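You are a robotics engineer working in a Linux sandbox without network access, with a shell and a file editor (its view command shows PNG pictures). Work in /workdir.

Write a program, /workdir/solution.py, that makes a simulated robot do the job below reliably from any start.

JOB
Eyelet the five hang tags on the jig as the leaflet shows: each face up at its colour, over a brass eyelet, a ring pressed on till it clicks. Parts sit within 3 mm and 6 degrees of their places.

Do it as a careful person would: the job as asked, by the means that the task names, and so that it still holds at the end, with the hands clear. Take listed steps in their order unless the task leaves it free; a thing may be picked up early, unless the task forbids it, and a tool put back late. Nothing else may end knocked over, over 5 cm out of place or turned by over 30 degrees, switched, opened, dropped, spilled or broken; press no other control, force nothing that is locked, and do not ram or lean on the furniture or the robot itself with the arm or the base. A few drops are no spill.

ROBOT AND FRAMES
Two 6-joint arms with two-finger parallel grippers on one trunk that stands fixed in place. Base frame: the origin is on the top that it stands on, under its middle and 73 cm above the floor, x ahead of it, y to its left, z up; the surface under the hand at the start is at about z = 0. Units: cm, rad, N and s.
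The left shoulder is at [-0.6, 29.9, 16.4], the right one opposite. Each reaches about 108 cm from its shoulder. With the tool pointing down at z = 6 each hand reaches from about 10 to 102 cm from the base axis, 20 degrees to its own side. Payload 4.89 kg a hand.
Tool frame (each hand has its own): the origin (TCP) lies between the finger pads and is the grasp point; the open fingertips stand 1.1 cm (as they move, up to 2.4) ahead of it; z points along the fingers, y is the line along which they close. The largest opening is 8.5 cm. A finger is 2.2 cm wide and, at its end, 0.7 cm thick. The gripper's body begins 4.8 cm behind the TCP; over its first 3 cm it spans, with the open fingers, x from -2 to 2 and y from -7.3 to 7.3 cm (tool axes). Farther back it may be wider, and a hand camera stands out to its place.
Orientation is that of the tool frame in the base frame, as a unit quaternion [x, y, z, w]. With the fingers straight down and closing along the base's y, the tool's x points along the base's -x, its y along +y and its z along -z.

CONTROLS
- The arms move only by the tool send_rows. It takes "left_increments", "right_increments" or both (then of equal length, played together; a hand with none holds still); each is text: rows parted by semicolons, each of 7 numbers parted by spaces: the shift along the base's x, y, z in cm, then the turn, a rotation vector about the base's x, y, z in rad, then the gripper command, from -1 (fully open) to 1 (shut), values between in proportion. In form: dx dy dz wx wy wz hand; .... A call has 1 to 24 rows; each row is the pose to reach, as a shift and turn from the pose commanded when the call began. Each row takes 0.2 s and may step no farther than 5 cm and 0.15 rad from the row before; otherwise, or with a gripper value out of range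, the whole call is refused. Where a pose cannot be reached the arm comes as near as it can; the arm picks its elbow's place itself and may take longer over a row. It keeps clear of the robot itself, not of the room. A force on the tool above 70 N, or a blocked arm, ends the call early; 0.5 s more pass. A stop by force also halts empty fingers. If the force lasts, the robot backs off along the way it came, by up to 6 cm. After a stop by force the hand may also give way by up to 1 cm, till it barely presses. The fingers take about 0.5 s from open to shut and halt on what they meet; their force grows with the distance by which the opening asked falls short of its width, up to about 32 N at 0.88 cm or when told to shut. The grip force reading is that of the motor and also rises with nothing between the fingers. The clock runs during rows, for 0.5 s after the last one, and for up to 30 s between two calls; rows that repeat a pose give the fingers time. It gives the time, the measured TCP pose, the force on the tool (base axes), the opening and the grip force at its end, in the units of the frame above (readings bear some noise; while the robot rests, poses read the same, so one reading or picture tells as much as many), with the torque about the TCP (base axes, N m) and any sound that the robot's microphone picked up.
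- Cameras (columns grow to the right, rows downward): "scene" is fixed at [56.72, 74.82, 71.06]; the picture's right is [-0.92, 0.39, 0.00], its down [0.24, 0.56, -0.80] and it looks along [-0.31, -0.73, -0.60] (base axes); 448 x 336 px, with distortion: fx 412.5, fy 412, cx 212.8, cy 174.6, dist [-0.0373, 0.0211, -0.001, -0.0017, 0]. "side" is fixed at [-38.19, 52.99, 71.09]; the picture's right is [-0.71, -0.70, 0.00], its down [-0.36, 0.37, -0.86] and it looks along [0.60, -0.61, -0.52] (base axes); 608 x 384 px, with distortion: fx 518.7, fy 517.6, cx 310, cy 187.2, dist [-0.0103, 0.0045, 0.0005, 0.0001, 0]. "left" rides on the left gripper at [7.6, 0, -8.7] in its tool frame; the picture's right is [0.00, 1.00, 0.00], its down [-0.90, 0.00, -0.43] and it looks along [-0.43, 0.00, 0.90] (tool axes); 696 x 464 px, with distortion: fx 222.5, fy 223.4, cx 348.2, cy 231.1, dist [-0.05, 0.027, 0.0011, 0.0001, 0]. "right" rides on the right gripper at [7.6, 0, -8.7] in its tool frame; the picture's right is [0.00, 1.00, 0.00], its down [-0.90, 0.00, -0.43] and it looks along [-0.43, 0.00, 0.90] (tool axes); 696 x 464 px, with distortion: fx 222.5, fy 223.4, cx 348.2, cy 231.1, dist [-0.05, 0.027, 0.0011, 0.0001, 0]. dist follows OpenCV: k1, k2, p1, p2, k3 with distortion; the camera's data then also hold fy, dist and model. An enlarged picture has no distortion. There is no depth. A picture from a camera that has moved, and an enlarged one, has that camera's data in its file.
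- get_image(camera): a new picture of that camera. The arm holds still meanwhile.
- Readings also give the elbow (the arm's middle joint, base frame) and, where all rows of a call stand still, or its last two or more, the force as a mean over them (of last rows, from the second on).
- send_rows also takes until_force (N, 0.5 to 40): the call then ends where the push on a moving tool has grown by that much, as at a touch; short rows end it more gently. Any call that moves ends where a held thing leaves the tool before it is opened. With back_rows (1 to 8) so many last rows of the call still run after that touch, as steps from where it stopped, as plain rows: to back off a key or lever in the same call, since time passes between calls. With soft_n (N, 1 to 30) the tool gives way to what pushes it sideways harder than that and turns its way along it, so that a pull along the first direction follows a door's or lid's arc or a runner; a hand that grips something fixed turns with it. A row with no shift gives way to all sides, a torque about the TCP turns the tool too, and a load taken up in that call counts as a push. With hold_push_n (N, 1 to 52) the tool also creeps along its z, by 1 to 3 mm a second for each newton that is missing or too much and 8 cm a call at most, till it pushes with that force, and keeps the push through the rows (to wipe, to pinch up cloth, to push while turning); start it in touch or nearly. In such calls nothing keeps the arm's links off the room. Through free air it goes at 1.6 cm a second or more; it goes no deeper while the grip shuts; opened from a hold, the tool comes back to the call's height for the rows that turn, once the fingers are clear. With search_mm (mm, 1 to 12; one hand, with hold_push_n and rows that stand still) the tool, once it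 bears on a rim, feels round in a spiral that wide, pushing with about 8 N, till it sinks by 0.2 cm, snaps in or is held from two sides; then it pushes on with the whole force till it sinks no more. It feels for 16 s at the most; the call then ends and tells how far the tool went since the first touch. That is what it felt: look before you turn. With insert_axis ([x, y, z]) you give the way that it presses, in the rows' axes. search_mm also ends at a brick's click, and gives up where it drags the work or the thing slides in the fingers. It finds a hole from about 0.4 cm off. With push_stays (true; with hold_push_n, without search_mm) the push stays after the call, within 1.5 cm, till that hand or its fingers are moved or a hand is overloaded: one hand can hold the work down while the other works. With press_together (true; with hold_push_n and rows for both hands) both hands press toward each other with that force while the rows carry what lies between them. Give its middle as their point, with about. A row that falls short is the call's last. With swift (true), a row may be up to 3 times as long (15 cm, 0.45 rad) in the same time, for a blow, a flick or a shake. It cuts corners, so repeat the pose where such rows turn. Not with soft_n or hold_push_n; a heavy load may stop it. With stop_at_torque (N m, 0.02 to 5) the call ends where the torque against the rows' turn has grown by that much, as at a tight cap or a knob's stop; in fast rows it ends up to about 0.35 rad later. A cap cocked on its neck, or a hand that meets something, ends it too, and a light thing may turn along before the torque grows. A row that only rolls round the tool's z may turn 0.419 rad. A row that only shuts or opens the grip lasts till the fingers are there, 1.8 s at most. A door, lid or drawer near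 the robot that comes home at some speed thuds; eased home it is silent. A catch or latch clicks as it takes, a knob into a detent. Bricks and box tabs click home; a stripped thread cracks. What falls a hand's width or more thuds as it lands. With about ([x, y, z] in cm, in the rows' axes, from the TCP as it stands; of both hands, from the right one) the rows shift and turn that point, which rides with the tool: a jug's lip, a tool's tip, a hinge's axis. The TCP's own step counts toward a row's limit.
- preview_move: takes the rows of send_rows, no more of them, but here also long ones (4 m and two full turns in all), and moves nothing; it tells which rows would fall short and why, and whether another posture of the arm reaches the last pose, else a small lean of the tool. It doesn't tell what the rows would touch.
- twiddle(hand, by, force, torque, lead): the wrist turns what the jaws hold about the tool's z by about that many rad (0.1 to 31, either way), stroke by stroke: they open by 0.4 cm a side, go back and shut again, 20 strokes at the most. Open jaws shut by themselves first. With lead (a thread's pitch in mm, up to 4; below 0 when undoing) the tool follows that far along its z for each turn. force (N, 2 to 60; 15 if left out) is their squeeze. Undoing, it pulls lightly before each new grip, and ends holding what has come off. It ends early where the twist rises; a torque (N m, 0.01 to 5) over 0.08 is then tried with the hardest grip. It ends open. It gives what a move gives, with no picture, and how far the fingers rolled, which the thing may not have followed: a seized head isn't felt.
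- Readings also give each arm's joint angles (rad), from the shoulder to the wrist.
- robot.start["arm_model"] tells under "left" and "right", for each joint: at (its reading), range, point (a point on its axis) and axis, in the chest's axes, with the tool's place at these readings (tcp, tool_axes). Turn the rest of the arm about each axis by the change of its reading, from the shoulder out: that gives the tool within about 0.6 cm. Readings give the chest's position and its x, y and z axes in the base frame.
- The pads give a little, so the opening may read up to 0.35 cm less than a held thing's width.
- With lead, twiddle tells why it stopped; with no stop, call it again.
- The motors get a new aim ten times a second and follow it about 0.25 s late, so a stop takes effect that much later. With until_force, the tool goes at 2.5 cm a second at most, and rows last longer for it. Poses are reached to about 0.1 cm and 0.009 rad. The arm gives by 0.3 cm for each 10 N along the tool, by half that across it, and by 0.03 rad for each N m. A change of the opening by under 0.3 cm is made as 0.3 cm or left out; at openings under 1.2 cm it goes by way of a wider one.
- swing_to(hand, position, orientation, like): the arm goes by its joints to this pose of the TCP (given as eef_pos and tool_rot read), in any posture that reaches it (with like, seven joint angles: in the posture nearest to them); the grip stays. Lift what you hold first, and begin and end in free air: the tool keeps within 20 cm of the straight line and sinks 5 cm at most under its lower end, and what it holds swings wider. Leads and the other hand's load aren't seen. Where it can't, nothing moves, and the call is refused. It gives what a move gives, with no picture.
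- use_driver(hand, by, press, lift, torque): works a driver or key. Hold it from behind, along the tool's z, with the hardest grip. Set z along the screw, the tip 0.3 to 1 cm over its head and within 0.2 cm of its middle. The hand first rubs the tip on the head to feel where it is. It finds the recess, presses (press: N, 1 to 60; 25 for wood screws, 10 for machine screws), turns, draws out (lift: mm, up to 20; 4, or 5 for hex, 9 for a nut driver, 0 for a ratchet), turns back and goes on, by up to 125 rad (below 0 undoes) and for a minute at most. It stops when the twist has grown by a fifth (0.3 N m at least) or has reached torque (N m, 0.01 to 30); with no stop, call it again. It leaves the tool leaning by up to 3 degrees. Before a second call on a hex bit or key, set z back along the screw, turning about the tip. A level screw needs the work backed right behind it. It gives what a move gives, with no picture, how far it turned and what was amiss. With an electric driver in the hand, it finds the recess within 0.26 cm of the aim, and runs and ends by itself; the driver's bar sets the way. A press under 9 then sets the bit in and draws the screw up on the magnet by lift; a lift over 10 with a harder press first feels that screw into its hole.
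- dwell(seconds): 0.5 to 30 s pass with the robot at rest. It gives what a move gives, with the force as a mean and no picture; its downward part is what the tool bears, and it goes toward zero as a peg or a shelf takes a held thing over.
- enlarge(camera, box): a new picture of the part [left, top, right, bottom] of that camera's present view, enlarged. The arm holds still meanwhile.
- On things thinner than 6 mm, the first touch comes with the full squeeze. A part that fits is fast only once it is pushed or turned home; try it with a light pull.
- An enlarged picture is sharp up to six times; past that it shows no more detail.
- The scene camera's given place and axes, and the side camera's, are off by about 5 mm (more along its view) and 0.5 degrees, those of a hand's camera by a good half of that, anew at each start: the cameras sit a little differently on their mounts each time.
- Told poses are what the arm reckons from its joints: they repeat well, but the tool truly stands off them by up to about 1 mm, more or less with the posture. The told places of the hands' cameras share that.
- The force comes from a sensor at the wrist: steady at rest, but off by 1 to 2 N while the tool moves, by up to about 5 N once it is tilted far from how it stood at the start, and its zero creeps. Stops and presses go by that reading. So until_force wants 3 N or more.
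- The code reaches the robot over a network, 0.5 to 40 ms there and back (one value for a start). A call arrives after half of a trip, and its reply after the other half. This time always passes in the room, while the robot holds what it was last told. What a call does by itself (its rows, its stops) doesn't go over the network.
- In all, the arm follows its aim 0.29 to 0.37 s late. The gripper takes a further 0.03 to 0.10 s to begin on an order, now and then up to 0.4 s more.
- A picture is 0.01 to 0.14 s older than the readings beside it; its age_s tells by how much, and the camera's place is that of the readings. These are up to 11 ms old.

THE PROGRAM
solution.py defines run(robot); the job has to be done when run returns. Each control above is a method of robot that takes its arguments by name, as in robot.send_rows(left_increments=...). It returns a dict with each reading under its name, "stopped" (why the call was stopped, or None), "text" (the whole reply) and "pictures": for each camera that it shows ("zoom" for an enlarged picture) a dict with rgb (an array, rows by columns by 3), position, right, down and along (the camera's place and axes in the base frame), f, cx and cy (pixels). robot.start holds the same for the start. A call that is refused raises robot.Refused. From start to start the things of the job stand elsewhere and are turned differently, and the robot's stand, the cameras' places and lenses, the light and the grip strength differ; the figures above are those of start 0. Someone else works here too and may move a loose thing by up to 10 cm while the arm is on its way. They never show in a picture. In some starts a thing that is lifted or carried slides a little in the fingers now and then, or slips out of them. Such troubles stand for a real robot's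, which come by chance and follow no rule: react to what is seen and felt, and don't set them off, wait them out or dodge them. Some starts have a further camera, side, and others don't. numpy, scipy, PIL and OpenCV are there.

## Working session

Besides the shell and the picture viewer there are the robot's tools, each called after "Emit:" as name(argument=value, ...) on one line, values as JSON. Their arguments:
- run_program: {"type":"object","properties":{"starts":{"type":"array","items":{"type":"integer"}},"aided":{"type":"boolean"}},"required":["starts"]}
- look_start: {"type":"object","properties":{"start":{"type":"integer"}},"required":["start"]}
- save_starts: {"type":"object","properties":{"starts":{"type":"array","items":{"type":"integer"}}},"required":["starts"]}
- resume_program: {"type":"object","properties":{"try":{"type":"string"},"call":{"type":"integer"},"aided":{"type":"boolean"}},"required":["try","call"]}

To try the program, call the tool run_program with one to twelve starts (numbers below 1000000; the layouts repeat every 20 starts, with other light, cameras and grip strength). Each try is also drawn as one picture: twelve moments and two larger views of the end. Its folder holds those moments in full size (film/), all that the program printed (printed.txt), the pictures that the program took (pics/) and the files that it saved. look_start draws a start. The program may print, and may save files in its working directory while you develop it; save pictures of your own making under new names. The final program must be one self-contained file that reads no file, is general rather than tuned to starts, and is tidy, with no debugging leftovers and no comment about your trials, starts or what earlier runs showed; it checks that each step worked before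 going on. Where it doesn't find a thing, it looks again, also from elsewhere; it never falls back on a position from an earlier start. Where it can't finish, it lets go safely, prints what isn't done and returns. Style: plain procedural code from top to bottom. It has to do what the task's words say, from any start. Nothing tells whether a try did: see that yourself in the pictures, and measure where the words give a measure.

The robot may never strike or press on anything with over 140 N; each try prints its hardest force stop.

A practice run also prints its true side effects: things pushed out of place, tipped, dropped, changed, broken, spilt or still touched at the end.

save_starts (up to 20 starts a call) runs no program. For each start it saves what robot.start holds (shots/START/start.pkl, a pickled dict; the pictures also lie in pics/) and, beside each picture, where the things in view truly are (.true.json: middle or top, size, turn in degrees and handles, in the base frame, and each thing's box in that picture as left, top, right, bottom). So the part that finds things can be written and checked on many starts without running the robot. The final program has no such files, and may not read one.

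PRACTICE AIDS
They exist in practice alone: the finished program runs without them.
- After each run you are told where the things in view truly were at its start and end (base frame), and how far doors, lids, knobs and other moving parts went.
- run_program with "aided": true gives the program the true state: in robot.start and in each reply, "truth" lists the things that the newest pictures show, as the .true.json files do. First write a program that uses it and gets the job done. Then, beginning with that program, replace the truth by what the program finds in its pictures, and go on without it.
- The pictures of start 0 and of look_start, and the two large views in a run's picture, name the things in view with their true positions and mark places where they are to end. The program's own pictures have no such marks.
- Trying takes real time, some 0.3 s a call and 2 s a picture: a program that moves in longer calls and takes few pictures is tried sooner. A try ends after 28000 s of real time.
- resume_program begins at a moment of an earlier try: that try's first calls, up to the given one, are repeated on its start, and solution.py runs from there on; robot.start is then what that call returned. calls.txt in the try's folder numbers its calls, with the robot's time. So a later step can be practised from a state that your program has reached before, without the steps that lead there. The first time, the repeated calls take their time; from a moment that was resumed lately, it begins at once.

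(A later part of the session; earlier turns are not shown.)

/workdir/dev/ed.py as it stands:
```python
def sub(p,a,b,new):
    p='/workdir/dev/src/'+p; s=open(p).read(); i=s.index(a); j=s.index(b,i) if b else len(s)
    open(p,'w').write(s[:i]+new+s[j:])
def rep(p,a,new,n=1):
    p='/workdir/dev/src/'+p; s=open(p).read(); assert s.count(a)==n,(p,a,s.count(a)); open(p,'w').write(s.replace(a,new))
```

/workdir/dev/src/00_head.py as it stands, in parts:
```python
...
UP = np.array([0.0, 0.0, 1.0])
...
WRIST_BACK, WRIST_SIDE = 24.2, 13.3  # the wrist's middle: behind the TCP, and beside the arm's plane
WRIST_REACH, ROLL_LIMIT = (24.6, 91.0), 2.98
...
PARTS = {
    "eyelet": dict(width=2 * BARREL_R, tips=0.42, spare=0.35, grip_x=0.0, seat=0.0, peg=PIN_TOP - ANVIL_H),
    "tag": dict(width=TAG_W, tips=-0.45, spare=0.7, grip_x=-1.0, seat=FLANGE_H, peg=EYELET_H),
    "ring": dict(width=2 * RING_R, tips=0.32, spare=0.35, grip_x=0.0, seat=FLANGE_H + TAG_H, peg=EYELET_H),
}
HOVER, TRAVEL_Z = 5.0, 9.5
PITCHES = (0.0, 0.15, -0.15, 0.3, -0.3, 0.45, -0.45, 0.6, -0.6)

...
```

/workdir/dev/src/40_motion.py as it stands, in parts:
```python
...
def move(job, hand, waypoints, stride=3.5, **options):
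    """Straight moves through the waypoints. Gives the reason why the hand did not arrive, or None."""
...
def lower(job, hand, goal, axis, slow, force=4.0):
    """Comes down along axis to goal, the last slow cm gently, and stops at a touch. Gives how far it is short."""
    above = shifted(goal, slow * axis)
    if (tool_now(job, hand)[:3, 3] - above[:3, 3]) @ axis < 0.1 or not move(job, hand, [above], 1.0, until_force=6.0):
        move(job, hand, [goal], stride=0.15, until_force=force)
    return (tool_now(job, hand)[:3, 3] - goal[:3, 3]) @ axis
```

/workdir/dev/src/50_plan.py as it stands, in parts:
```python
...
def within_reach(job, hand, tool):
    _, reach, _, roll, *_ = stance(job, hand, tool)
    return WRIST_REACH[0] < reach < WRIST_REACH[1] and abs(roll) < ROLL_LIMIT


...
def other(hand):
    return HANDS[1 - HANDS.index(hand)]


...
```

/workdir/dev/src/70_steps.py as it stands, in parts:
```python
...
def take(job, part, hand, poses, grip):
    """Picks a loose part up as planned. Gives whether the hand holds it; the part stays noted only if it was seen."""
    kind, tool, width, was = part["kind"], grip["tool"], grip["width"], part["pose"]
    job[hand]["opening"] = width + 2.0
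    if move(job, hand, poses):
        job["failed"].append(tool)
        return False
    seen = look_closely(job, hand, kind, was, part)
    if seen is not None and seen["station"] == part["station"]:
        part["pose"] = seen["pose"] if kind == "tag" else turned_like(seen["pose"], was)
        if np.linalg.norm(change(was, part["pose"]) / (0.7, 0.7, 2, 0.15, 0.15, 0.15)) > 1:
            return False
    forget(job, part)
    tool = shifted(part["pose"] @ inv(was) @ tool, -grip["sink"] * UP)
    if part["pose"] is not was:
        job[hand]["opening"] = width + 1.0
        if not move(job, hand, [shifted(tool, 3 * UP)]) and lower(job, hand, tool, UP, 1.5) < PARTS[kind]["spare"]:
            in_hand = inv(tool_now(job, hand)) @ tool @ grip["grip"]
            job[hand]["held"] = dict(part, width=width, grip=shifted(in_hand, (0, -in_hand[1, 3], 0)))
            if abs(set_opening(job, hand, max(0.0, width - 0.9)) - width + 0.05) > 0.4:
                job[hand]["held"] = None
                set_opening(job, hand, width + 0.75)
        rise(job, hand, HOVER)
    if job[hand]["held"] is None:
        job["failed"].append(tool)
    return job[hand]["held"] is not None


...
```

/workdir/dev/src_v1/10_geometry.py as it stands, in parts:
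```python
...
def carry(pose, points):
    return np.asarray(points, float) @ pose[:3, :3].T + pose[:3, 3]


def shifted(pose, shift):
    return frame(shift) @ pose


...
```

```bash
cd /workdir; for s in 106 107 109 110; do echo == $s; python3 dev/story.py 017_start$s | grep -E "F@|!|SLIP" | cut -c1-420; done; for s in 109 110; do sed -n '/^> fill 3 eyelet/,/^> fill 4 eyelet/p' runs/017_start$s/log.txt | grep -E "^(grip|seat|thread|felt|jig)|search_mm" | cut -c1-330; done
```

```text
== 106
1 eyelet: v037=.81(15.7 -22.5 0.54 t0.53) take:F@c155 [look v038] v039=.88(11.5 -18.0 0.10 t0.00) v040=.78(11.4 -18.1 0.03 t0.00) take:T@c169 lay:T@c180 
3 ring: v103=.73(32.3 -22.5 0.53 t0.00) take:T@c453 thread!0.755 lay:T@c473 press:T@c485 
== 107
1 eyelet: v035=.61(4.8 -29.6 0.37 t0.09) take:T@c158 SLIP@c166 thread!0.818 lay:T@c170 
2 eyelet: v040=.74(10.4 -19.5 0.08 t0.00) take:T@c179 grip!v042=.59 lay:T@c190 
4 eyelet: v050=.80(26.3 -28.1 0.71 t0.00) take:T@c219 thread!0.679 lay:T@c239 
1 ring: v089=.64(30.4 -22.5 0.57 t0.00) take:F@c385 v090=.70(30.4 -22.5 0.65 t0.00) take:T@c394 lay:T@c405 press:T@c416 
== 109
2 eyelet: v047=.75(22.6 -56.7 -0.08 t0.00) take:T@c143 SLIP@c145 lay:F@c145 [look v048] v049=.74(23.2 -57.5 1.14 t2.03) v050=.71(23.1 -57.6 1.05 t2.03) take:T@c162 SET_ASIDE [look v051] v052=.78(21.4 -38.4 0.56 t0.00) v053=.79(21.4 -38.4 0.71 t0.00) take:T@c190 lay:T@c201 
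3 eyelet: v058=.76(31.2 -32.5 0.57 t0.00) take:T@c210 thread!0.743 thread!0.862 lay:T@c231 
== 110
3 eyelet: v046=.78(25.2 -18.0 0.64 t0.00) take:T@c156 thread!0.684 thread!0.654 lay:T@c177 
0 ring: v084=.62(31.2 -25.1 0.52 t0.00) take:F@c306 v085=.69(31.1 -25.1 0.56 t0.00) take:T@c315 lay:T@c326 press:T@c337 
jig v059 0.849 <[ 27.3  -10.98   1.99] [-0.014 -0.006 -0.457]> [0.849 0.849 0.339 0.553]
grip eyelet v060 0.807 <[ 34.62 -10.5    7.91] [-0.007 -0.013  0.334]> [-0.052 -0.039  0.026 -0.002 -0.002 -0.   ] [0.807 0.806 0.615 0.583 0.797]
seat anvil v061 0.808 <[ 34.71 -10.42   2.8 ] [-0.015  0.007  1.113]> [ 0.015  0.002 -0.023  0.     0.001 -0.   ]
thread  eyelet 0.743 [-0.029  0.023  0.743 -0.     0.001  0.   ]
jig v062 0.904 <[ 27.3  -10.95   1.95] [-0.017 -0.005 -0.457]> [0.904 0.904 0.297 0.604]
grip eyelet v063 0.798 <[ 34.77 -10.42   7.81] [-0.015  0.002 -0.061]> [-0.002 -0.    -0.002 -0.     0.005  0.   ] [0.797 0.797 0.794 0.612 0.798]
seat anvil v064 0.776 <[ 34.72 -10.42   2.77] [-0.015  0.009  1.113]> [ 0.021 -0.017  0.007  0.001  0.001 -0.   ]
thread  eyelet 0.862 [-0.019  0.003  0.862  0.004 -0.003 -0.   ]
   c228 t273.1 r n3 [ 34.74 -10.34   6.46] err [-0.16 -0.02 -0.73] F [1.6, -0.8, 0.4] w 1.2 25.9 {'hold_push_n': 8, 'search_mm': 3, 'insert_axis': [np.float64(0.0009243370551470297), np.float64(-0.01720544977836782), np.float64(-0.9998515480304733)]} stopped in row 3 (right hand): it sank and bears again, or is held from two sid
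felt  eyelet 0.132 [-0.179 -0.017  0.132 -0.005 -0.011 -0.   ]
seated eyelet v065 0.764 <[ 34.6  -10.42   2.94] [-0.006 -0.003  1.113]> [-0.064  0.076  0.172  0.002 -0.015 -0.   ]
jig v047 0.828 <[25.63 10.29  2.09] [-0.015 -0.007  0.086]> [0.828 0.828 0.321 0.527]
grip eyelet v048 0.757 <[31.68 14.52  7.92] [-0.014 -0.007  0.865]> [-0.042  0.001 -0.033 -0.004  0.002  0.   ] [0.554 0.757 0.548 0.548 0.456]
seat anvil v049 0.821 <[31.7  14.59  2.84] [-0.019  0.011  1.657]> [ 0.021 -0.002 -0.029  0.     0.001 -0.   ]
thread  eyelet 0.684 [-0.023 -0.035  0.685 -0.001  0.002  0.   ]
jig v050 0.806 <[25.62 10.3   2.05] [-0.003 -0.01   0.085]> [0.806 0.806 0.172 0.224]
grip eyelet v051 0.792 <[31.72 14.67  7.95] [-0.022  0.007  1.655]> [-0.013  0.     0.017  0.002  0.004 -0.   ] [0.791 0.791 0.791 0.494 0.792]
seat anvil v052 0.749 <[31.68 14.59  2.89] [-0.008 -0.007  1.657]> [ 0.007  0.002 -0.04  -0.    -0.    -0.   ]
thread  eyelet 0.654 [ 0.007 -0.056  0.654  0.004  0.001 -0.003]
   c174 t216.7 r n3 [31.67 14.58  6.41] err [-0.1  -0.02 -0.72] F [-0.3, -0.3, 0.4] w 1.12 25.3 {'hold_push_n': 8, 'search_mm': 3, 'insert_axis': [np.float64(0.009499040439751487), np.float64(0.00015671630572479533), np.float64(-0.99995487081704)]} stopped in row 3 (right hand): it sank and bears again, or is held from two sides
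felt  eyelet -0.065 [-0.093 -0.076 -0.066  0.006 -0.017 -0.006]
seated eyelet v053 0.739 <[31.64 14.51  3.04] [-0.012 -0.005  1.657]> [-0.08   0.04   0.115 -0.001  0.004  0.   ]
```

```bash
cd /workdir; cat > /tmp/e.py <<'EOF'
exec(open('/workdir/dev/ed.py').read())
rep('00_head.py','0.45, -0.45, 0.6, -0.6)','0.45, -0.45, 0.6, -0.6, 0.75, 0.9, 1.05)')
rep('50_plan.py','''    return WRIST_REACH[0] < reach < WRIST_REACH[1] and abs(roll) < ROLL_LIMIT
''','''    from_other = np.hypot(*(carry(tool, (0, 0, -WRIST_BACK)) - job[other(hand)]["foot"])[:2])
    return WRIST_REACH[0] < reach < WRIST_REACH[1] and abs(roll) < ROLL_LIMIT and from_other > WRIST_REACH[0]
''')
rep('70_steps.py','''        if not move(job, hand, [shifted(tool, 3 * UP)]) and lower(job, hand, tool, UP, 1.5) < PARTS[kind]["spare"]:
''','''        axis = (UP - tool[2, 1] * tool[:3, 1]) / np.sqrt(1 - tool[2, 1] ** 2)
        if not move(job, hand, [shifted(tool, 3 * axis)]) and lower(job, hand, tool, axis, 1.5) < PARTS[kind]["spare"]:
''')
EOF
python3 /tmp/e.py; bash dev/build.sh dev/dbg.py
```

```text
1614 solution.py
```

Emit:
run_program(starts=[108,111,113,114,115,116,117,118,119])

```text
start 108: the program ran to its end; ended at 612 s after 479 calls; force stops 0; side effects: none; picture: runs/018_start108/film.png
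truly, at the start (base frame, cm): eyelet jig middle [24.6, -1.0, 2.3], turned -90.0 degrees; brass eyelet middle [16.0, -21.5, 1.2], turned -46.0 degrees; red hang tag middle [23.8, 28.2, 1.6], turned -87.0 degrees; brass eyelet middle [4.2, -20.6, 0.6], turned -17.0 degrees; yellow hang tag middle [36.8, 21.0, 1.6], turned -92.0 degrees; brass eyelet middle [14.8, -32.2, 0.9], turned -86.0 degrees; green hang tag middle [23.8, 35.4, 1.6], turned -88.0 degrees; brass eyelet middle [26.3, -22.5, 1.2], turned -90.0 degrees; blue hang tag middle [23.8, 21.0, 1.6], turned -93.0 degrees; brass eyelet middle [26.3, -28.0, 1.2], turned -90.0 degrees; white hang tag middle [36.8, 28.2, 1.6], turned -89.0 degrees; black snap ring middle [32.3, -22.5, 1.1], turned -90.0 degrees; black snap ring middle [32.3, -28.0, 1.1], turned -90.0 degrees; black snap ring middle [27.9, -36.8, 1.1], turned -28.0 degrees; black snap ring middle [41.4, -19.6, 1.1], turned -46.0 degrees; black snap ring middle [37.8, -30.3, 1.1], turned -76.0 degrees
truly, at the end (base frame, cm): eyelet jig middle [24.6, -1.0, 2.3], turned -90.0 degrees; brass eyelet middle [28.4, -1.0, 3.6], turned -24.0 degrees; red hang tag middle [25.1, 11.8, 3.3], turned -90.0 degrees; brass eyelet middle [28.4, 5.4, 3.6], turned -39.0 degrees; yellow hang tag middle [25.0, 5.4, 3.3], turned -90.0 degrees; brass eyelet middle [28.5, 11.8, 3.6], turned -18.0 degrees; green hang tag middle [25.1, -0.9, 3.3], turned -90.0 degrees; brass eyelet middle [28.4, -7.4, 3.6], turned -68.0 degrees; blue hang tag middle [25.1, -7.4, 3.3], turned -90.0 degrees; brass eyelet middle [28.4, -13.9, 3.6], turned -67.0 degrees; white hang tag middle [25.0, -13.8, 3.3], turned -90.0 degrees; black snap ring middle [28.4, -1.0, 3.9], turned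 -67.0 degrees; black snap ring middle [28.4, -7.4, 3.9], turned -45.0 degrees; black snap ring middle [28.5, 11.8, 3.9], turned 40.0 degrees; black snap ring middle [28.4, -13.9, 3.9], turned -46.0 degrees; black snap ring middle [28.4, 5.4, 3.9], turned -31.0 degrees

start 111: the program ran to its end; ended at 611 s after 463 calls; force stops 0; side effects: none; picture: runs/018_start111/film.png
truly, at the start (base frame, cm): eyelet jig middle [25.6, 2.1, 2.1], turned 2.0 degrees; brass eyelet middle [14.4, -22.0, 0.6], turned -8.0 degrees; red hang tag middle [23.8, 28.2, 1.6], turned -87.0 degrees; brass eyelet middle [15.4, -31.6, 1.1], turned 32.0 degrees; yellow hang tag middle [36.8, 21.0, 1.6], turned -92.0 degrees; brass eyelet middle [20.7, -39.6, 1.2], turned -126.0 degrees; green hang tag middle [23.8, 35.4, 1.6], turned -88.0 degrees; brass eyelet middle [22.9, -23.2, 1.2], turned -25.0 degrees; blue hang tag middle [23.8, 21.0, 1.6], turned -93.0 degrees; brass eyelet middle [26.3, -28.0, 1.2], turned -90.0 degrees; white hang tag middle [36.8, 28.2, 1.6], turned -89.0 degrees; black snap ring middle [31.6, -19.8, 1.1], turned 119.0 degrees; black snap ring middle [31.0, -29.9, 1.1], turned 92.0 degrees; black snap ring middle [30.1, -38.6, 1.1], turned 172.0 degrees; black snap ring middle [37.8, -22.5, 1.1], turned -90.0 degrees; black snap ring middle [41.3, -26.4, 1.1], turned -35.0 degrees
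truly, at the end (base frame, cm): eyelet jig middle [25.6, 2.1, 2.1], turned 2.0 degrees; brass eyelet middle [12.7, 5.4, 3.4], turned 17.0 degrees; red hang tag middle [12.8, 1.9, 3.1], turned 2.0 degrees; brass eyelet middle [38.3, 6.4, 3.6], turned 105.0 degrees; yellow hang tag middle [19.2, 2.2, 3.1], turned 2.0 degrees; brass eyelet middle [25.4, 5.9, 3.5], turned -77.0 degrees; green hang tag middle [25.6, 2.5, 3.2], turned 2.0 degrees; brass eyelet middle [19.1, 5.7, 3.4], turned 22.0 degrees; blue hang tag middle [32.0, 2.8, 3.2], turned 2.0 degrees; brass eyelet middle [31.9, 6.2, 3.6], turned -42.0 degrees; white hang tag middle [38.4, 3.0, 3.3], turned 2.0 degrees; black snap ring middle [25.4, 5.9, 3.7], turned 145.0 degrees; black snap ring middle [38.3, 6.4, 3.9], turned 140.0 degrees; black snap ring middle [12.7, 5.4, 3.6], turned -96.0 degrees; black snap ring middle [19.1, 5.7, 3.7], turned -20.0 degrees; black snap ring middle [31.9, 6.2, 3.8], turned 12.0 degrees

start 113: the program ran to its end; ended at 639 s after 3119 calls; force stops 0; side effects: none; picture: runs/018_start113/film.png
truly, at the start (base frame, cm): eyelet jig middle [29.6, -1.0, 2.3], turned -90.0 degrees; brass eyelet middle [20.0, -23.3, 1.0], turned 133.0 degrees; red hang tag middle [28.8, 28.2, 1.6], turned -87.0 degrees; brass eyelet middle [21.5, -28.2, 1.2], turned -116.0 degrees; yellow hang tag middle [41.8, 21.0, 1.6], turned -92.0 degrees; brass eyelet middle [20.4, -34.0, 1.1], turned 59.0 degrees; green hang tag middle [28.8, 35.4, 1.6], turned -88.0 degrees; brass eyelet middle [30.4, -21.6, 1.2], turned 105.0 degrees; blue hang tag middle [28.8, 21.0, 1.6], turned -93.0 degrees; brass eyelet middle [31.5, -26.2, 1.2], turned -94.0 degrees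; white hang tag middle [41.8, 28.2, 1.6], turned -89.0 degrees; black snap ring middle [37.3, -22.5, 1.1], turned -90.0 degrees; black snap ring middle [37.3, -28.0, 1.1], turned -90.0 degrees; black snap ring middle [37.5, -38.3, 1.1], turned -150.0 degrees; black snap ring middle [45.0, -24.0, 1.1], turned -124.0 degrees; black snap ring middle [42.8, -28.0, 1.1], turned -90.0 degrees
truly, at the end (base frame, cm): eyelet jig middle [29.6, -1.0, 2.3], turned -90.0 degrees; brass eyelet middle [33.5, 11.8, 3.6], turned 134.0 degrees; red hang tag middle [30.1, 11.7, 3.3], turned -90.0 degrees; brass eyelet middle [33.5, -7.4, 3.6], turned -70.0 degrees; yellow hang tag middle [30.1, 5.4, 3.3], turned -90.0 degrees; brass eyelet middle [14.8, -37.7, 0.6], turned 64.0 degrees; green hang tag middle [30.1, -1.0, 3.3], turned -90.0 degrees; brass eyelet middle [33.4, 5.4, 3.6], turned 157.0 degrees; blue hang tag middle [30.1, -7.4, 3.3], turned -90.0 degrees; brass eyelet middle [33.4, -1.0, 3.6], turned -51.0 degrees; white hang tag middle [41.8, 28.2, 1.6], turned -89.0 degrees; black snap ring middle [33.5, 11.8, 3.9], turned -46.0 degrees; black snap ring middle [33.4, 5.4, 3.9], turned -46.0 degrees; black snap ring middle [33.4, -1.0, 3.9], turned -83.0 degrees; black snap ring middle [45.0, -24.0, 1.1], turned -124.0 degrees; black snap ring middle [33.5, -7.4, 3.9], turned -67.0 degrees
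Not done at station 5: eyelet not laid, tag not laid, ring not laid, ring not pressed home

start 114: the program ran to its end; ended at 675 s after 621 calls; force stops 0; side effects: none; picture: runs/018_start114/film.png
truly, at the start (base frame, cm): eyelet jig middle [24.6, -1.0, 2.3], turned -90.0 degrees; brass eyelet middle [12.6, -24.1, 0.6], turned 160.0 degrees; red hang tag middle [23.8, 28.2, 1.6], turned -87.0 degrees; brass eyelet middle [20.8, -28.0, 1.2], turned -90.0 degrees; yellow hang tag middle [36.8, 21.0, 1.6], turned -92.0 degrees; brass eyelet middle [14.8, -34.5, 0.9], turned 166.0 degrees; green hang tag middle [23.8, 35.4, 1.6], turned -88.0 degrees; brass eyelet middle [26.3, -22.5, 1.2], turned -90.0 degrees; blue hang tag middle [23.8, 21.0, 1.6], turned -93.0 degrees; brass eyelet middle [25.4, -30.8, 1.2], turned 13.0 degrees; white hang tag middle [36.8, 28.2, 1.6], turned -89.0 degrees; black snap ring middle [32.8, -21.2, 1.1], turned -160.0 degrees; black snap ring middle [32.3, -28.0, 1.1], turned -90.0 degrees; black snap ring middle [33.0, -36.3, 1.1], turned -29.0 degrees; black snap ring middle [34.8, -12.0, 1.1], turned -156.0 degrees; black snap ring middle [37.8, -28.0, 1.1], turned -90.0 degrees
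truly, at the end (base frame, cm): eyelet jig middle [24.6, -1.0, 2.3], turned -90.0 degrees; brass eyelet middle [28.4, 11.8, 3.6], turned 159.0 degrees; red hang tag middle [24.9, 11.8, 3.3], turned -90.0 degrees; brass eyelet middle [28.4, 5.5, 3.6], turned -45.0 degrees; yellow hang tag middle [25.0, 5.4, 3.3], turned -90.0 degrees; brass eyelet middle [14.8, -34.5, 0.9], turned 166.0 degrees; green hang tag middle [25.0, -0.9, 3.3], turned -90.0 degrees; brass eyelet middle [28.4, -7.3, 3.6], turned -67.0 degrees; blue hang tag middle [25.0, -7.4, 3.3], turned -89.0 degrees; brass eyelet middle [28.4, -0.9, 3.6], turned 59.0 degrees; white hang tag middle [36.8, 28.2, 1.6], turned -89.0 degrees; black snap ring middle [28.4, 5.5, 3.9], turned -138.0 degrees; black snap ring middle [28.4, -7.3, 3.9], turned -45.0 degrees; black snap ring middle [28.4, -0.9, 3.9], turned 39.0 degrees; black snap ring middle [34.8, -12.0, 1.1], turned -156.0 degrees; black snap ring middle [28.4, 11.8, 3.9], turned -45.0 degrees
Not done at station 5: eyelet not laid, tag not laid, ring not laid, ring not pressed home

start 115: the program ran to its end; ended at 602 s after 493 calls; force stops 0; side effects: none; picture: runs/018_start115/film.png
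truly, at the start (base frame, cm): eyelet jig middle [24.6, -6.0, 2.3], turned -90.0 degrees; brass eyelet middle [20.8, -27.5, 1.2], turned -90.0 degrees; red hang tag middle [23.8, 23.2, 1.6], turned -87.0 degrees; brass eyelet middle [20.8, -33.0, 1.2], turned -90.0 degrees; yellow hang tag middle [36.8, 16.0, 1.6], turned -92.0 degrees; brass eyelet middle [16.6, -37.6, 1.2], turned -19.0 degrees; green hang tag middle [23.8, 30.4, 1.6], turned -88.0 degrees; brass eyelet middle [24.8, -25.9, 1.2], turned 26.0 degrees; blue hang tag middle [23.8, 16.0, 1.6], turned -93.0 degrees; brass eyelet middle [26.3, -33.0, 1.2], turned -90.0 degrees; white hang tag middle [36.8, 23.2, 1.6], turned -89.0 degrees; black snap ring middle [32.3, -27.5, 1.1], turned -90.0 degrees; black snap ring middle [32.3, -33.0, 1.1], turned -90.0 degrees; black snap ring middle [29.4, -45.6, 1.1], turned 135.0 degrees; black snap ring middle [36.4, -29.3, 1.1], turned 83.0 degrees; black snap ring middle [40.9, -34.0, 1.1], turned 42.0 degrees
truly, at the end (base frame, cm): eyelet jig middle [24.6, -6.0, 2.3], turned -90.0 degrees; brass eyelet middle [28.5, -12.4, 3.6], turned -67.0 degrees; red hang tag middle [25.1, 6.8, 3.3], turned -89.0 degrees; brass eyelet middle [28.5, 0.4, 3.6], turned -68.0 degrees; yellow hang tag middle [25.1, 0.4, 3.3], turned -90.0 degrees; brass eyelet middle [28.5, 6.8, 3.6], turned 4.0 degrees; green hang tag middle [25.1, -6.0, 3.3], turned -90.0 degrees; brass eyelet middle [28.5, -18.8, 3.6], turned 43.0 degrees; blue hang tag middle [25.0, -12.4, 3.3], turned -90.0 degrees; brass eyelet middle [28.5, -6.0, 3.6], turned -22.0 degrees; white hang tag middle [25.0, -18.8, 3.3], turned -90.0 degrees; black snap ring middle [28.5, 6.8, 3.9], turned -46.0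 degrees; black snap ring middle [28.5, -6.0, 3.9], turned -45.0 degrees; black snap ring middle [28.5, -12.4, 3.9], turned -158.0 degrees; black snap ring middle [28.5, 0.4, 3.9], turned 127.0 degrees; black snap ring middle [28.5, -18.8, 3.9], turned 63.0 degrees

start 116: the program ran to its end; ended at 558 s after 453 calls; force stops 0; side effects: none; picture: runs/018_start116/film.png
truly, at the start (base frame, cm): eyelet jig middle [29.2, 2.1, 2.1], turned -154.0 degrees; brass eyelet middle [14.3, -20.7, 0.6], turned 68.0 degrees; red hang tag middle [28.8, 33.2, 1.6], turned -87.0 degrees; brass eyelet middle [27.3, -19.5, 1.2], turned 43.0 degrees; yellow hang tag middle [41.8, 26.0, 1.6], turned -92.0 degrees; brass eyelet middle [22.2, -34.0, 1.2], turned 44.0 degrees; green hang tag middle [28.8, 40.4, 1.6], turned -88.0 degrees; brass eyelet middle [32.9, -16.8, 1.2], turned 176.0 degrees; blue hang tag middle [28.8, 26.0, 1.6], turned -93.0 degrees; brass eyelet middle [33.5, -24.3, 1.2], turned 31.0 degrees; white hang tag middle [41.8, 33.2, 1.6], turned -89.0 degrees; black snap ring middle [37.3, -17.5, 1.1], turned -90.0 degrees; black snap ring middle [37.3, -23.0, 1.1], turned -90.0 degrees; black snap ring middle [33.8, -38.0, 0.5], turned -79.0 degrees; black snap ring middle [47.1, -15.9, 1.1], turned 35.0 degrees; black snap ring middle [42.6, -32.0, 1.1], turned 7.0 degrees
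truly, at the end (base frame, cm): eyelet jig middle [29.2, 2.1, 2.1], turned -154.0 degrees; brass eyelet middle [42.3, 4.3, 3.6], turned 94.0 degrees; red hang tag middle [40.9, 7.2, 3.3], turned -154.0 degrees; brass eyelet middle [19.4, -6.9, 3.4], turned 69.0 degrees; yellow hang tag middle [35.1, 4.5, 3.2], turned -154.0 degrees; brass eyelet middle [30.8, -1.3, 3.5], turned 70.0 degrees; green hang tag middle [29.4, 1.7, 3.2], turned -155.0 degrees; brass eyelet middle [36.7, 1.4, 3.6], turned -160.0 degrees; blue hang tag middle [23.7, -1.0, 3.1], turned -154.0 degrees; brass eyelet middle [25.1, -4.1, 3.5], turned 79.0 degrees; white hang tag middle [17.9, -3.8, 3.1], turned -154.0 degrees; black snap ring middle [30.8, -1.3, 3.8], turned -64.0 degrees; black snap ring middle [42.3, 4.3, 3.9], turned -42.0 degrees; black snap ring middle [36.7, 1.4, 3.8], turned -9.0 degrees; black snap ring middle [19.4, -6.9, 3.6], turned 61.0 degrees; black snap ring middle [25.1, -4.1, 3.7], turned 54.0 degrees

start 117: the program ran to its end; ended at 632 s after 509 calls; force stops 0; side effects: none; picture: runs/018_start117/film.png
truly, at the start (base frame, cm): eyelet jig middle [28.1, 8.2, 2.1], turned -150.0 degrees; brass eyelet middle [23.4, -15.2, 1.2], turned 5.0 degrees; red hang tag middle [28.8, 33.2, 1.6], turned -87.0 degrees; brass eyelet middle [12.8, -25.5, 0.6], turned 131.0 degrees; yellow hang tag middle [41.8, 26.0, 1.6], turned -92.0 degrees; brass eyelet middle [17.3, -30.9, 0.6], turned 138.0 degrees; green hang tag middle [28.8, 40.4, 1.6], turned -88.0 degrees; brass eyelet middle [28.1, -18.1, 1.2], turned -113.0 degrees; blue hang tag middle [28.8, 26.0, 1.6], turned -93.0 degrees; brass eyelet middle [32.2, -21.6, 1.2],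 turned -36.0 degrees; white hang tag middle [41.8, 33.2, 1.6], turned -89.0 degrees; black snap ring middle [36.3, -17.4, 1.1], turned 0.0 degrees; black snap ring middle [37.3, -23.0, 1.1], turned -90.0 degrees; black snap ring middle [35.4, -33.5, 1.1], turned 52.0 degrees; black snap ring middle [47.4, -17.9, 1.1], turned -17.0 degrees; black snap ring middle [46.4, -23.7, 1.1], turned -43.0 degrees
truly, at the end (base frame, cm): eyelet jig middle [28.1, 8.3, 2.1], turned -150.0 degrees; brass eyelet middle [35.5, 8.2, 3.6], turned 31.0 degrees; red hang tag middle [39.4, 14.4, 3.3], turned -150.0 degrees; brass eyelet middle [41.1, 11.4, 3.7], turned 120.0 degrees; yellow hang tag middle [33.8, 11.2, 3.2], turned -150.0 degrees; brass eyelet middle [30.0, 5.0, 3.5], turned 167.0 degrees; green hang tag middle [28.2, 7.9, 3.2], turned -150.0 degrees; brass eyelet middle [24.5, 1.8, 3.5], turned -81.0 degrees; blue hang tag middle [22.7, 4.7, 3.1], turned -150.0 degrees; brass eyelet middle [19.0, -1.5, 3.4], turned -16.0 degrees; white hang tag middle [17.2, 1.5, 3.0], turned -149.0 degrees; black snap ring middle [29.9, 5.0, 3.8], turned 30.0 degrees; black snap ring middle [35.5, 8.2, 3.8], turned -37.0 degrees; black snap ring middle [41.1, 11.4, 3.9], turned 73.0 degrees; black snap ring middle [24.4, 1.8, 3.7], turned -30.0 degrees; black snap ring middle [19.0, -1.5, 3.6], turned 12.0 degrees

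start 118: the program ran to its end; ended at 574 s after 448 calls; force stops 0; side effects: none; picture: runs/018_start118/film.png
truly, at the start (base frame, cm): eyelet jig middle [24.6, -1.0, 2.3], turned -90.0 degrees; brass eyelet middle [19.3, -20.8, 1.2], turned -87.0 degrees; red hang tag middle [23.8, 28.2, 1.6], turned -87.0 degrees; brass eyelet middle [19.1, -25.5, 1.2], turned -46.0 degrees; yellow hang tag middle [36.8, 21.0, 1.6], turned -92.0 degrees; brass eyelet middle [18.9, -34.8, 1.2], turned -149.0 degrees; green hang tag middle [23.8, 35.4, 1.6], turned -88.0 degrees; brass eyelet middle [26.3, -22.5, 1.2], turned -90.0 degrees; blue hang tag middle [23.8, 21.0, 1.6], turned -93.0 degrees; brass eyelet middle [28.8, -27.6, 1.2], turned 2.0 degrees; white hang tag middle [36.8, 28.2, 1.6], turned -89.0 degrees; black snap ring middle [32.3, -22.5, 1.1], turned -90.0 degrees; black snap ring middle [32.3, -28.0, 1.1], turned -90.0 degrees; black snap ring middle [32.3, -33.5, 1.1], turned -90.0 degrees; black snap ring middle [39.9, -15.4, 1.1], turned -87.0 degrees; black snap ring middle [37.8, -28.0, 1.1], turned -90.0 degrees
truly, at the end (base frame, cm): eyelet jig middle [24.6, -1.0, 2.3], turned -90.0 degrees; brass eyelet middle [28.4, 11.8, 3.6], turned -87.0 degrees; red hang tag middle [25.0, 11.8, 3.3], turned -90.0 degrees; brass eyelet middle [28.5, -1.0, 3.6], turned -47.0 degrees; yellow hang tag middle [25.0, 5.3, 3.3], turned -90.0 degrees; brass eyelet middle [28.4, 5.4, 3.6], turned -127.0 degrees; green hang tag middle [25.0, -1.0, 3.3], turned -90.0 degrees; brass eyelet middle [28.5, -7.4, 3.6], turned -68.0 degrees; blue hang tag middle [25.1, -7.4, 3.3], turned -90.0 degrees; brass eyelet middle [28.4, -13.8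, 3.6], turned 25.0 degrees; white hang tag middle [25.1, -13.8, 3.3], turned -90.0 degrees; black snap ring middle [28.4, 5.4, 3.9], turned -67.0 degrees; black snap ring middle [28.5, -1.0, 3.9], turned -46.0 degrees; black snap ring middle [28.4, 11.8, 3.9], turned -45.0 degrees; black snap ring middle [28.4, -13.8, 3.9], turned -87.0 degrees; black snap ring middle [28.5, -7.4, 3.9], turned -45.0 degrees

start 119: the program ran to its end; ended at 603 s after 463 calls; force stops 0; side effects: none; picture: runs/018_start119/film.png
truly, at the start (base frame, cm): eyelet jig middle [25.7, 1.5, 2.3], turned -139.0 degrees; brass eyelet middle [20.8, -22.5, 1.2], turned -90.0 degrees; red hang tag middle [23.8, 28.2, 1.6], turned -87.0 degrees; brass eyelet middle [16.9, -24.3, 1.2], turned -141.0 degrees; yellow hang tag middle [36.8, 21.0, 1.6], turned -92.0 degrees; brass eyelet middle [21.6, -29.6, 1.2], turned -24.0 degrees; green hang tag middle [23.8, 35.4, 1.6], turned -88.0 degrees; brass eyelet middle [26.3, -22.5, 1.2], turned -90.0 degrees; blue hang tag middle [23.8, 21.0, 1.6], turned -93.0 degrees; brass eyelet middle [26.3, -28.0, 1.2], turned -90.0 degrees; white hang tag middle [36.8, 28.2, 1.6], turned -89.0 degrees; black snap ring middle [32.3, -22.5, 1.1], turned -90.0 degrees; black snap ring middle [32.3, -28.0, 1.1], turned -90.0 degrees; black snap ring middle [28.3, -39.2, 1.1], turned 65.0 degrees; black snap ring middle [38.3, -19.0, 1.1], turned -16.0 degrees; black snap ring middle [36.7, -25.8, 1.1], turned 104.0 degrees
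truly, at the end (base frame, cm): eyelet jig middle [25.7, 1.5, 2.3], turned -139.0 degrees; brass eyelet middle [33.1, 2.8, 3.6], turned -71.0 degrees; red hang tag middle [35.7, 9.6, 3.3], turned -139.0 degrees; brass eyelet middle [38.0, 7.0, 3.6], turned -144.0 degrees; yellow hang tag middle [30.9, 5.5, 3.3], turned -139.0 degrees; brass eyelet middle [23.4, -5.6, 3.6], turned 17.0 degrees; green hang tag middle [26.0, 1.2, 3.3], turned -139.0 degrees; brass eyelet middle [28.2, -1.4, 3.6], turned -71.0 degrees; blue hang tag middle [21.1, -3.0, 3.3], turned -139.0 degrees; brass eyelet middle [18.6, -9.8, 3.6], turned -48.0 degrees; white hang tag middle [16.3, -7.2, 3.3], turned -139.0 degrees; black snap ring middle [28.2, -1.4, 3.9], turned -72.0 degrees; black snap ring middle [18.6, -9.8, 3.9], turned -49.0 degrees; black snap ring middle [38.0, 7.0, 3.9], turned 129.0 degrees; black snap ring middle [23.4, -5.6, 3.9], turned -3.0 degrees; black snap ring middle [33.1, 2.8, 3.9], turned 145.0 degrees
```

```bash
cd /workdir; python3 dev/sum.py 018 | cut -c1-400; for s in 113 114; do echo == $s; python3 dev/story.py 018_start$s 4eyelet | cut -c1-420; grep "preview no" runs/018_start$s/log.txt | sed 's/.*row [0-9]*: //; s/; short.*//' | sort | uniq -c;  sed -n '/^> fill 4 eyelet/,/^> fill 0 tag/p' runs/018_start$s/log.txt | cut -c1-170 | head -24; done; grep -E "^eyelet v" runs/018_start114/log.txt | head -8
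```

```text
018_start108 t 611.9 c 479 | 
      0eyelet take-c90; 0eyelet SLIP@c110; 0eyelet lay-c110
018_start111 t 610.7 c 463 | 
      0eyelet take-c85
018_start113 t 639.1 c 3119 | Not done at station 5: eyelet not laid, tag not laid, ring not laid, ring not pressed home
      0eyelet take-c81; 0eyelet take-c132; 4eyelet take-c327; 4eyelet slide; 4eyelet slide; 4eyelet slide; 4eyelet slide; 4eyelet slide; 4eyelet slide; 4eyelet slide; 4eyelet slide; 4eyelet slide; 4eyelet slide; 4eyelet slide
018_start114 t 674.6 c 621 | Not done at station 5: eyelet not laid, tag not laid, ring not laid, ring not pressed home
      0eyelet take-c99; 4eyelet take-c222; 4eyelet STOP@c318( in row 21 (right hand): the arm was blocked (arm near the r); 4eyelet take-c318; 4eyelet take-c354
018_start115 t 602.5 c 493 | 
      4eyelet take-c199
018_start116 t 557.8 c 453 | 
018_start117 t 632.4 c 509 | 
      0ring SLIP@c306; 0ring lay-c306; 4ring SLIP@c455; 4ring lay-c455; 4ring SLIP@c470; 4ring lay-c470
018_start118 t 574.1 c 448 | 
018_start119 t 603.3 c 463 | 
      0eyelet take-c93
== 113

4 eyelet: take:F@c327 SLIDE_CLEAR SLIDE_CLEAR SLIDE_CLEAR SLIDE_CLEAR SLIDE_CLEAR 
4 eyelet: SLIDE_CLEAR SLIDE_CLEAR SLIDE_CLEAR SLIDE_CLEAR SLIDE_CLEAR SLIDE_CLEAR
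      1 joint 3 at its end (1 is at the shoulder)
     23 the arm is stretched
   1033 the arm would meet the other arm
   1651 the arm would meet the robot's body
> fill 4 eyelet
      preview no right <[ 15.83 -38.14   3.13] [-0.468 -2.354 -0.184]> 19 row 16: the arm would meet the robot's body; short by 0.4 cm
      preview no right <[ 15.83 -38.14   3.13] [-0.468 -2.354 -0.184]> 23 row 20: the arm would meet the robot's body; short by 1.0 cm
      preview no right <[ 15.83 -38.14   3.13] [-0.468 -2.354 -0.184]> 19 row 16: the arm would meet the robot's body; short by 0.8 cm
      preview no right <[ 15.83 -38.14   3.13] [-0.468 -2.354 -0.184]> 23 row 19: the arm would meet the robot's body; short by 0.3 cm
      preview no right <[ 15.32 -36.91   3.13] [ 1.369 -2.049  0.539]> 15 row 13: the arm would meet the robot's body; short by 1.1 cm
      preview no right <[ 15.32 -36.91   3.13] [ 1.369 -2.049  0.539]> 19 row 17: the arm would meet the robot's body; short by 0.9 cm
      preview no right <[ 15.32 -36.91   3.13] [ 1.369 -2.049  0.539]> 15 row 14: the arm would meet the robot's body; short by 13.3 c
      preview no right <[ 15.32 -36.91   3.13] [ 1.369 -2.049  0.539]> 19 row 18: the arm would meet the robot's body; short by 13.3 c
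      preview no right <[ 16.16 -38.28   2.97] [-0.439 -2.207 -0.212]> 19 row 17: the arm would meet the robot's body; short by 1.3 cm
      preview no right <[ 16.16 -38.28   2.97] [-0.439 -2.207 -0.212]> 24 row 21: the arm would meet the robot's body; short by 0.5 cm
      preview no right <[ 16.16 -38.28   2.97] [-0.439 -2.207 -0.212]> 19 row 17: the arm would meet the robot's body; short by 2.0 cm
      preview no right <[ 16.16 -38.28   2.97] [-0.439 -2.207 -0.212]> 24 row 20: the arm would meet the robot's body; short by 0.4 cm
      preview no right <[ 15.46 -36.58   2.97] [ 1.289 -1.929  0.623]> 15 row 13: the arm would meet the robot's body; short by 1.1 cm
      preview no right <[ 15.46 -36.58   2.97] [ 1.289 -1.929  0.623]> 19 row 17: the arm would meet the robot's body; short by 0.8 cm
      preview no right <[ 15.46 -36.58   2.97] [ 1.289 -1.929  0.623]> 15 row 14: the arm would meet the robot's body; short by 11.8 c
      preview no right <[ 15.46 -36.58   2.97] [ 1.289 -1.929  0.623]> 19 row 18: the arm would meet the robot's body; short by 11.8 c
      preview no right <[ 16.47 -38.4    2.76] [-0.41  -2.06  -0.237]> 19 row 17: the arm would meet the robot's body; short by 0.6 cm
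      preview no right <[ 16.47 -38.4    2.76] [-0.41  -2.06  -0.237]> 24 row 22: the arm would meet the robot's body; short by 0.6 cm
      preview no right <[ 16.47 -38.4    2.76] [-0.41  -2.06  -0.237]> 19 row 17: the arm would meet the robot's body; short by 1.6 cm
      preview no right <[ 16.47 -38.4    2.76] [-0.41  -2.06  -0.237]> 24 row 20: the arm would meet the robot's body; short by 0.4 cm
      preview no right <[ 15.59 -36.28   2.76] [ 1.207 -1.806  0.699]> 15 row 13: the arm would meet the robot's body; short by 0.9 cm
      preview no right <[ 15.59 -36.28   2.76] [ 1.207 -1.806  0.699]> 19 row 17: the arm would meet the robot's body; short by 0.7 cm
      preview no right <[ 15.59 -36.28   2.76] [ 1.207 -1.806  0.699]> 15 row 14: the arm would meet the robot's body; short by 9.9 cm
== 114

4 eyelet: v053=.78(14.9 -34.5 0.39 t0.33) take:F@c222 [look v054] [look v055] [look v056] [look v057] v058=.48 [look v059] [look v060] [look v061] [look v062] v063=.22 v064=.27 v065=.18 v066=.28 v067=.53(21.8 27.1 1.78 t2.08) v068=.17 [look v069] v070=.42 v071=.21 [look v072] v073=.24 [look v074] [look v075] 
4 eyelet: [look v076] [look v077] [look v078] v079=.72(15.1 -34.3 0.72 t0.32) take:F@c318 v080=.76(14.9 -34.6 0.39 t0.33) take:F@c354 [look v081] [look v082] [look v083] [look v084] v085=.48 [look v086] [look v087] [look v088] [look v089] v090=.23 v091=.18 v092=.22 v093=.26 v094=.29 v095=.18 v096=.26 [look v097] v098=.27 v099=.19 [look v100] v101=.24 v102=.23 [look v103] [look v104]
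     12 the arm would meet the other arm
     89 the arm would meet the robot's body
> fill 4 eyelet
      preview no right <[ 14.17 -33.37   3.59] [ 1.758 -1.994  1.032]> 15 row 13: the arm would meet the robot's body; short by 0.5 cm
      preview no right <[ 14.17 -33.37   3.59] [ 1.758 -1.994  1.032]> 21 row 19: the arm would meet the robot's body; short by 0.4 cm
      preview no right <[ 14.17 -33.37   3.59] [ 1.758 -1.994  1.032]> 15 row 14: the arm would meet the robot's body; short by 1.4 cm
      preview no right <[ 14.17 -33.37   3.59] [ 1.758 -1.994  1.032]> 21 row 20: the arm would meet the robot's body; short by 1.4 cm
      preview no right <[ 14.21 -33.01   3.44] [ 1.629 -1.902  1.129]> 16 row 15: the arm would meet the robot's body; short by 1.1 cm
      preview no right <[ 14.21 -33.01   3.44] [ 1.629 -1.902  1.129]> 21 row 20: the arm would meet the robot's body; short by 1.1 cm
      preview no right <[ 14.21 -33.01   3.44] [ 1.629 -1.902  1.129]> 16 row 15: the arm would meet the robot's body; short by 1.3 cm
      preview no right <[ 14.21 -33.01   3.44] [ 1.629 -1.902  1.129]> 21 row 20: the arm would meet the robot's body; short by 1.3 cm
      preview no right <[ 15.83 -34.3    3.75] [ 0.011 -2.416 -0.012]> 16 row 14: the arm would meet the robot's body; short by 0.5 cm
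      preview no right <[ 15.83 -34.3    3.75] [ 0.011 -2.416 -0.012]> 21 row 19: the arm would meet the robot's body; short by 0.4 cm
      preview no right <[ 15.83 -34.3    3.75] [ 0.011 -2.416 -0.012]> 16 row 14: the arm would meet the robot's body; short by 1.3 cm
      preview no right <[ 15.83 -34.3    3.75] [ 0.011 -2.416 -0.012]> 21 row 19: the arm would meet the robot's body; short by 0.9 cm
      preview no right <[ 14.51 -33.44   3.7 ] [ 1.363 -2.308  0.795]> 14 row 12: the arm would meet the robot's body; short by 0.5 cm
      preview no right <[ 14.51 -33.44   3.7 ] [ 1.363 -2.308  0.795]> 19 row 17: the arm would meet the robot's body; short by 0.5 cm
      preview no right <[ 14.51 -33.44   3.7 ] [ 1.363 -2.308  0.795]> 14 row 13: the arm would meet the robot's body; short by 1.1 cm
      preview no right <[ 14.51 -33.44   3.7 ] [ 1.363 -2.308  0.795]> 19 row 18: the arm would meet the robot's body; short by 1.1 cm
      preview no right <[ 15.35 -33.81   3.82] [ 0.439 -2.526  0.288]> 14 row 14: the arm would meet the robot's body; short by 5.1 cm
      preview no right <[ 15.35 -33.81   3.82] [ 0.439 -2.526  0.288]> 18 row 18: the arm would meet the robot's body; short by 5.1 cm
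      preview no right <[ 15.35 -33.81   3.82] [ 0.439 -2.526  0.288]> 14 row 14: the arm would meet the robot's body; short by 5.1 cm
      preview no right <[ 15.35 -33.81   3.82] [ 0.439 -2.526  0.288]> 18 row 18: the arm would meet the robot's body; short by 5.1 cm
      preview no right <[ 15.09 -33.39   3.73] [ 0.858 -2.402  0.583]> 14 row 13: the arm would meet the robot's body; short by 0.5 cm
      preview no right <[ 15.09 -33.39   3.73] [ 0.858 -2.402  0.583]> 17 row 16: the arm would meet the robot's body; short by 0.5 cm
      preview no right <[ 15.09 -33.39   3.73] [ 0.858 -2.402  0.583]> 14 row 13: the arm would meet the robot's body; short by 0.4 cm
eyelet v018 0.877 <[ 26.29 -22.52   0.2 ] [ 0. -0.  0.]>
eyelet v019 0.864 <[ 25.4  -30.95   0.17] [ 0. -0.  0.]>
eyelet v020 0.834 <[ 20.71 -28.12   0.14] [0. 0. 0.]>
eyelet v021 0.545 <[ 37.62 -28.04   1.75] [0.522 2.18  0.101]>
eyelet v031 0.869 <[ 12.74 -24.15   0.22] [-0. -0.  0.]>
eyelet v032 0.744 <[ 15.12 -34.27   0.77] [ 0.013 -0.325  0.003]>
eyelet v033 0.759 <[ 12.62 -24.21   0.  ] [-0. -0. -0.]>
eyelet v038 0.717 <[ 20.73 -28.04   0.69] [-0. -0. -0.]>
```

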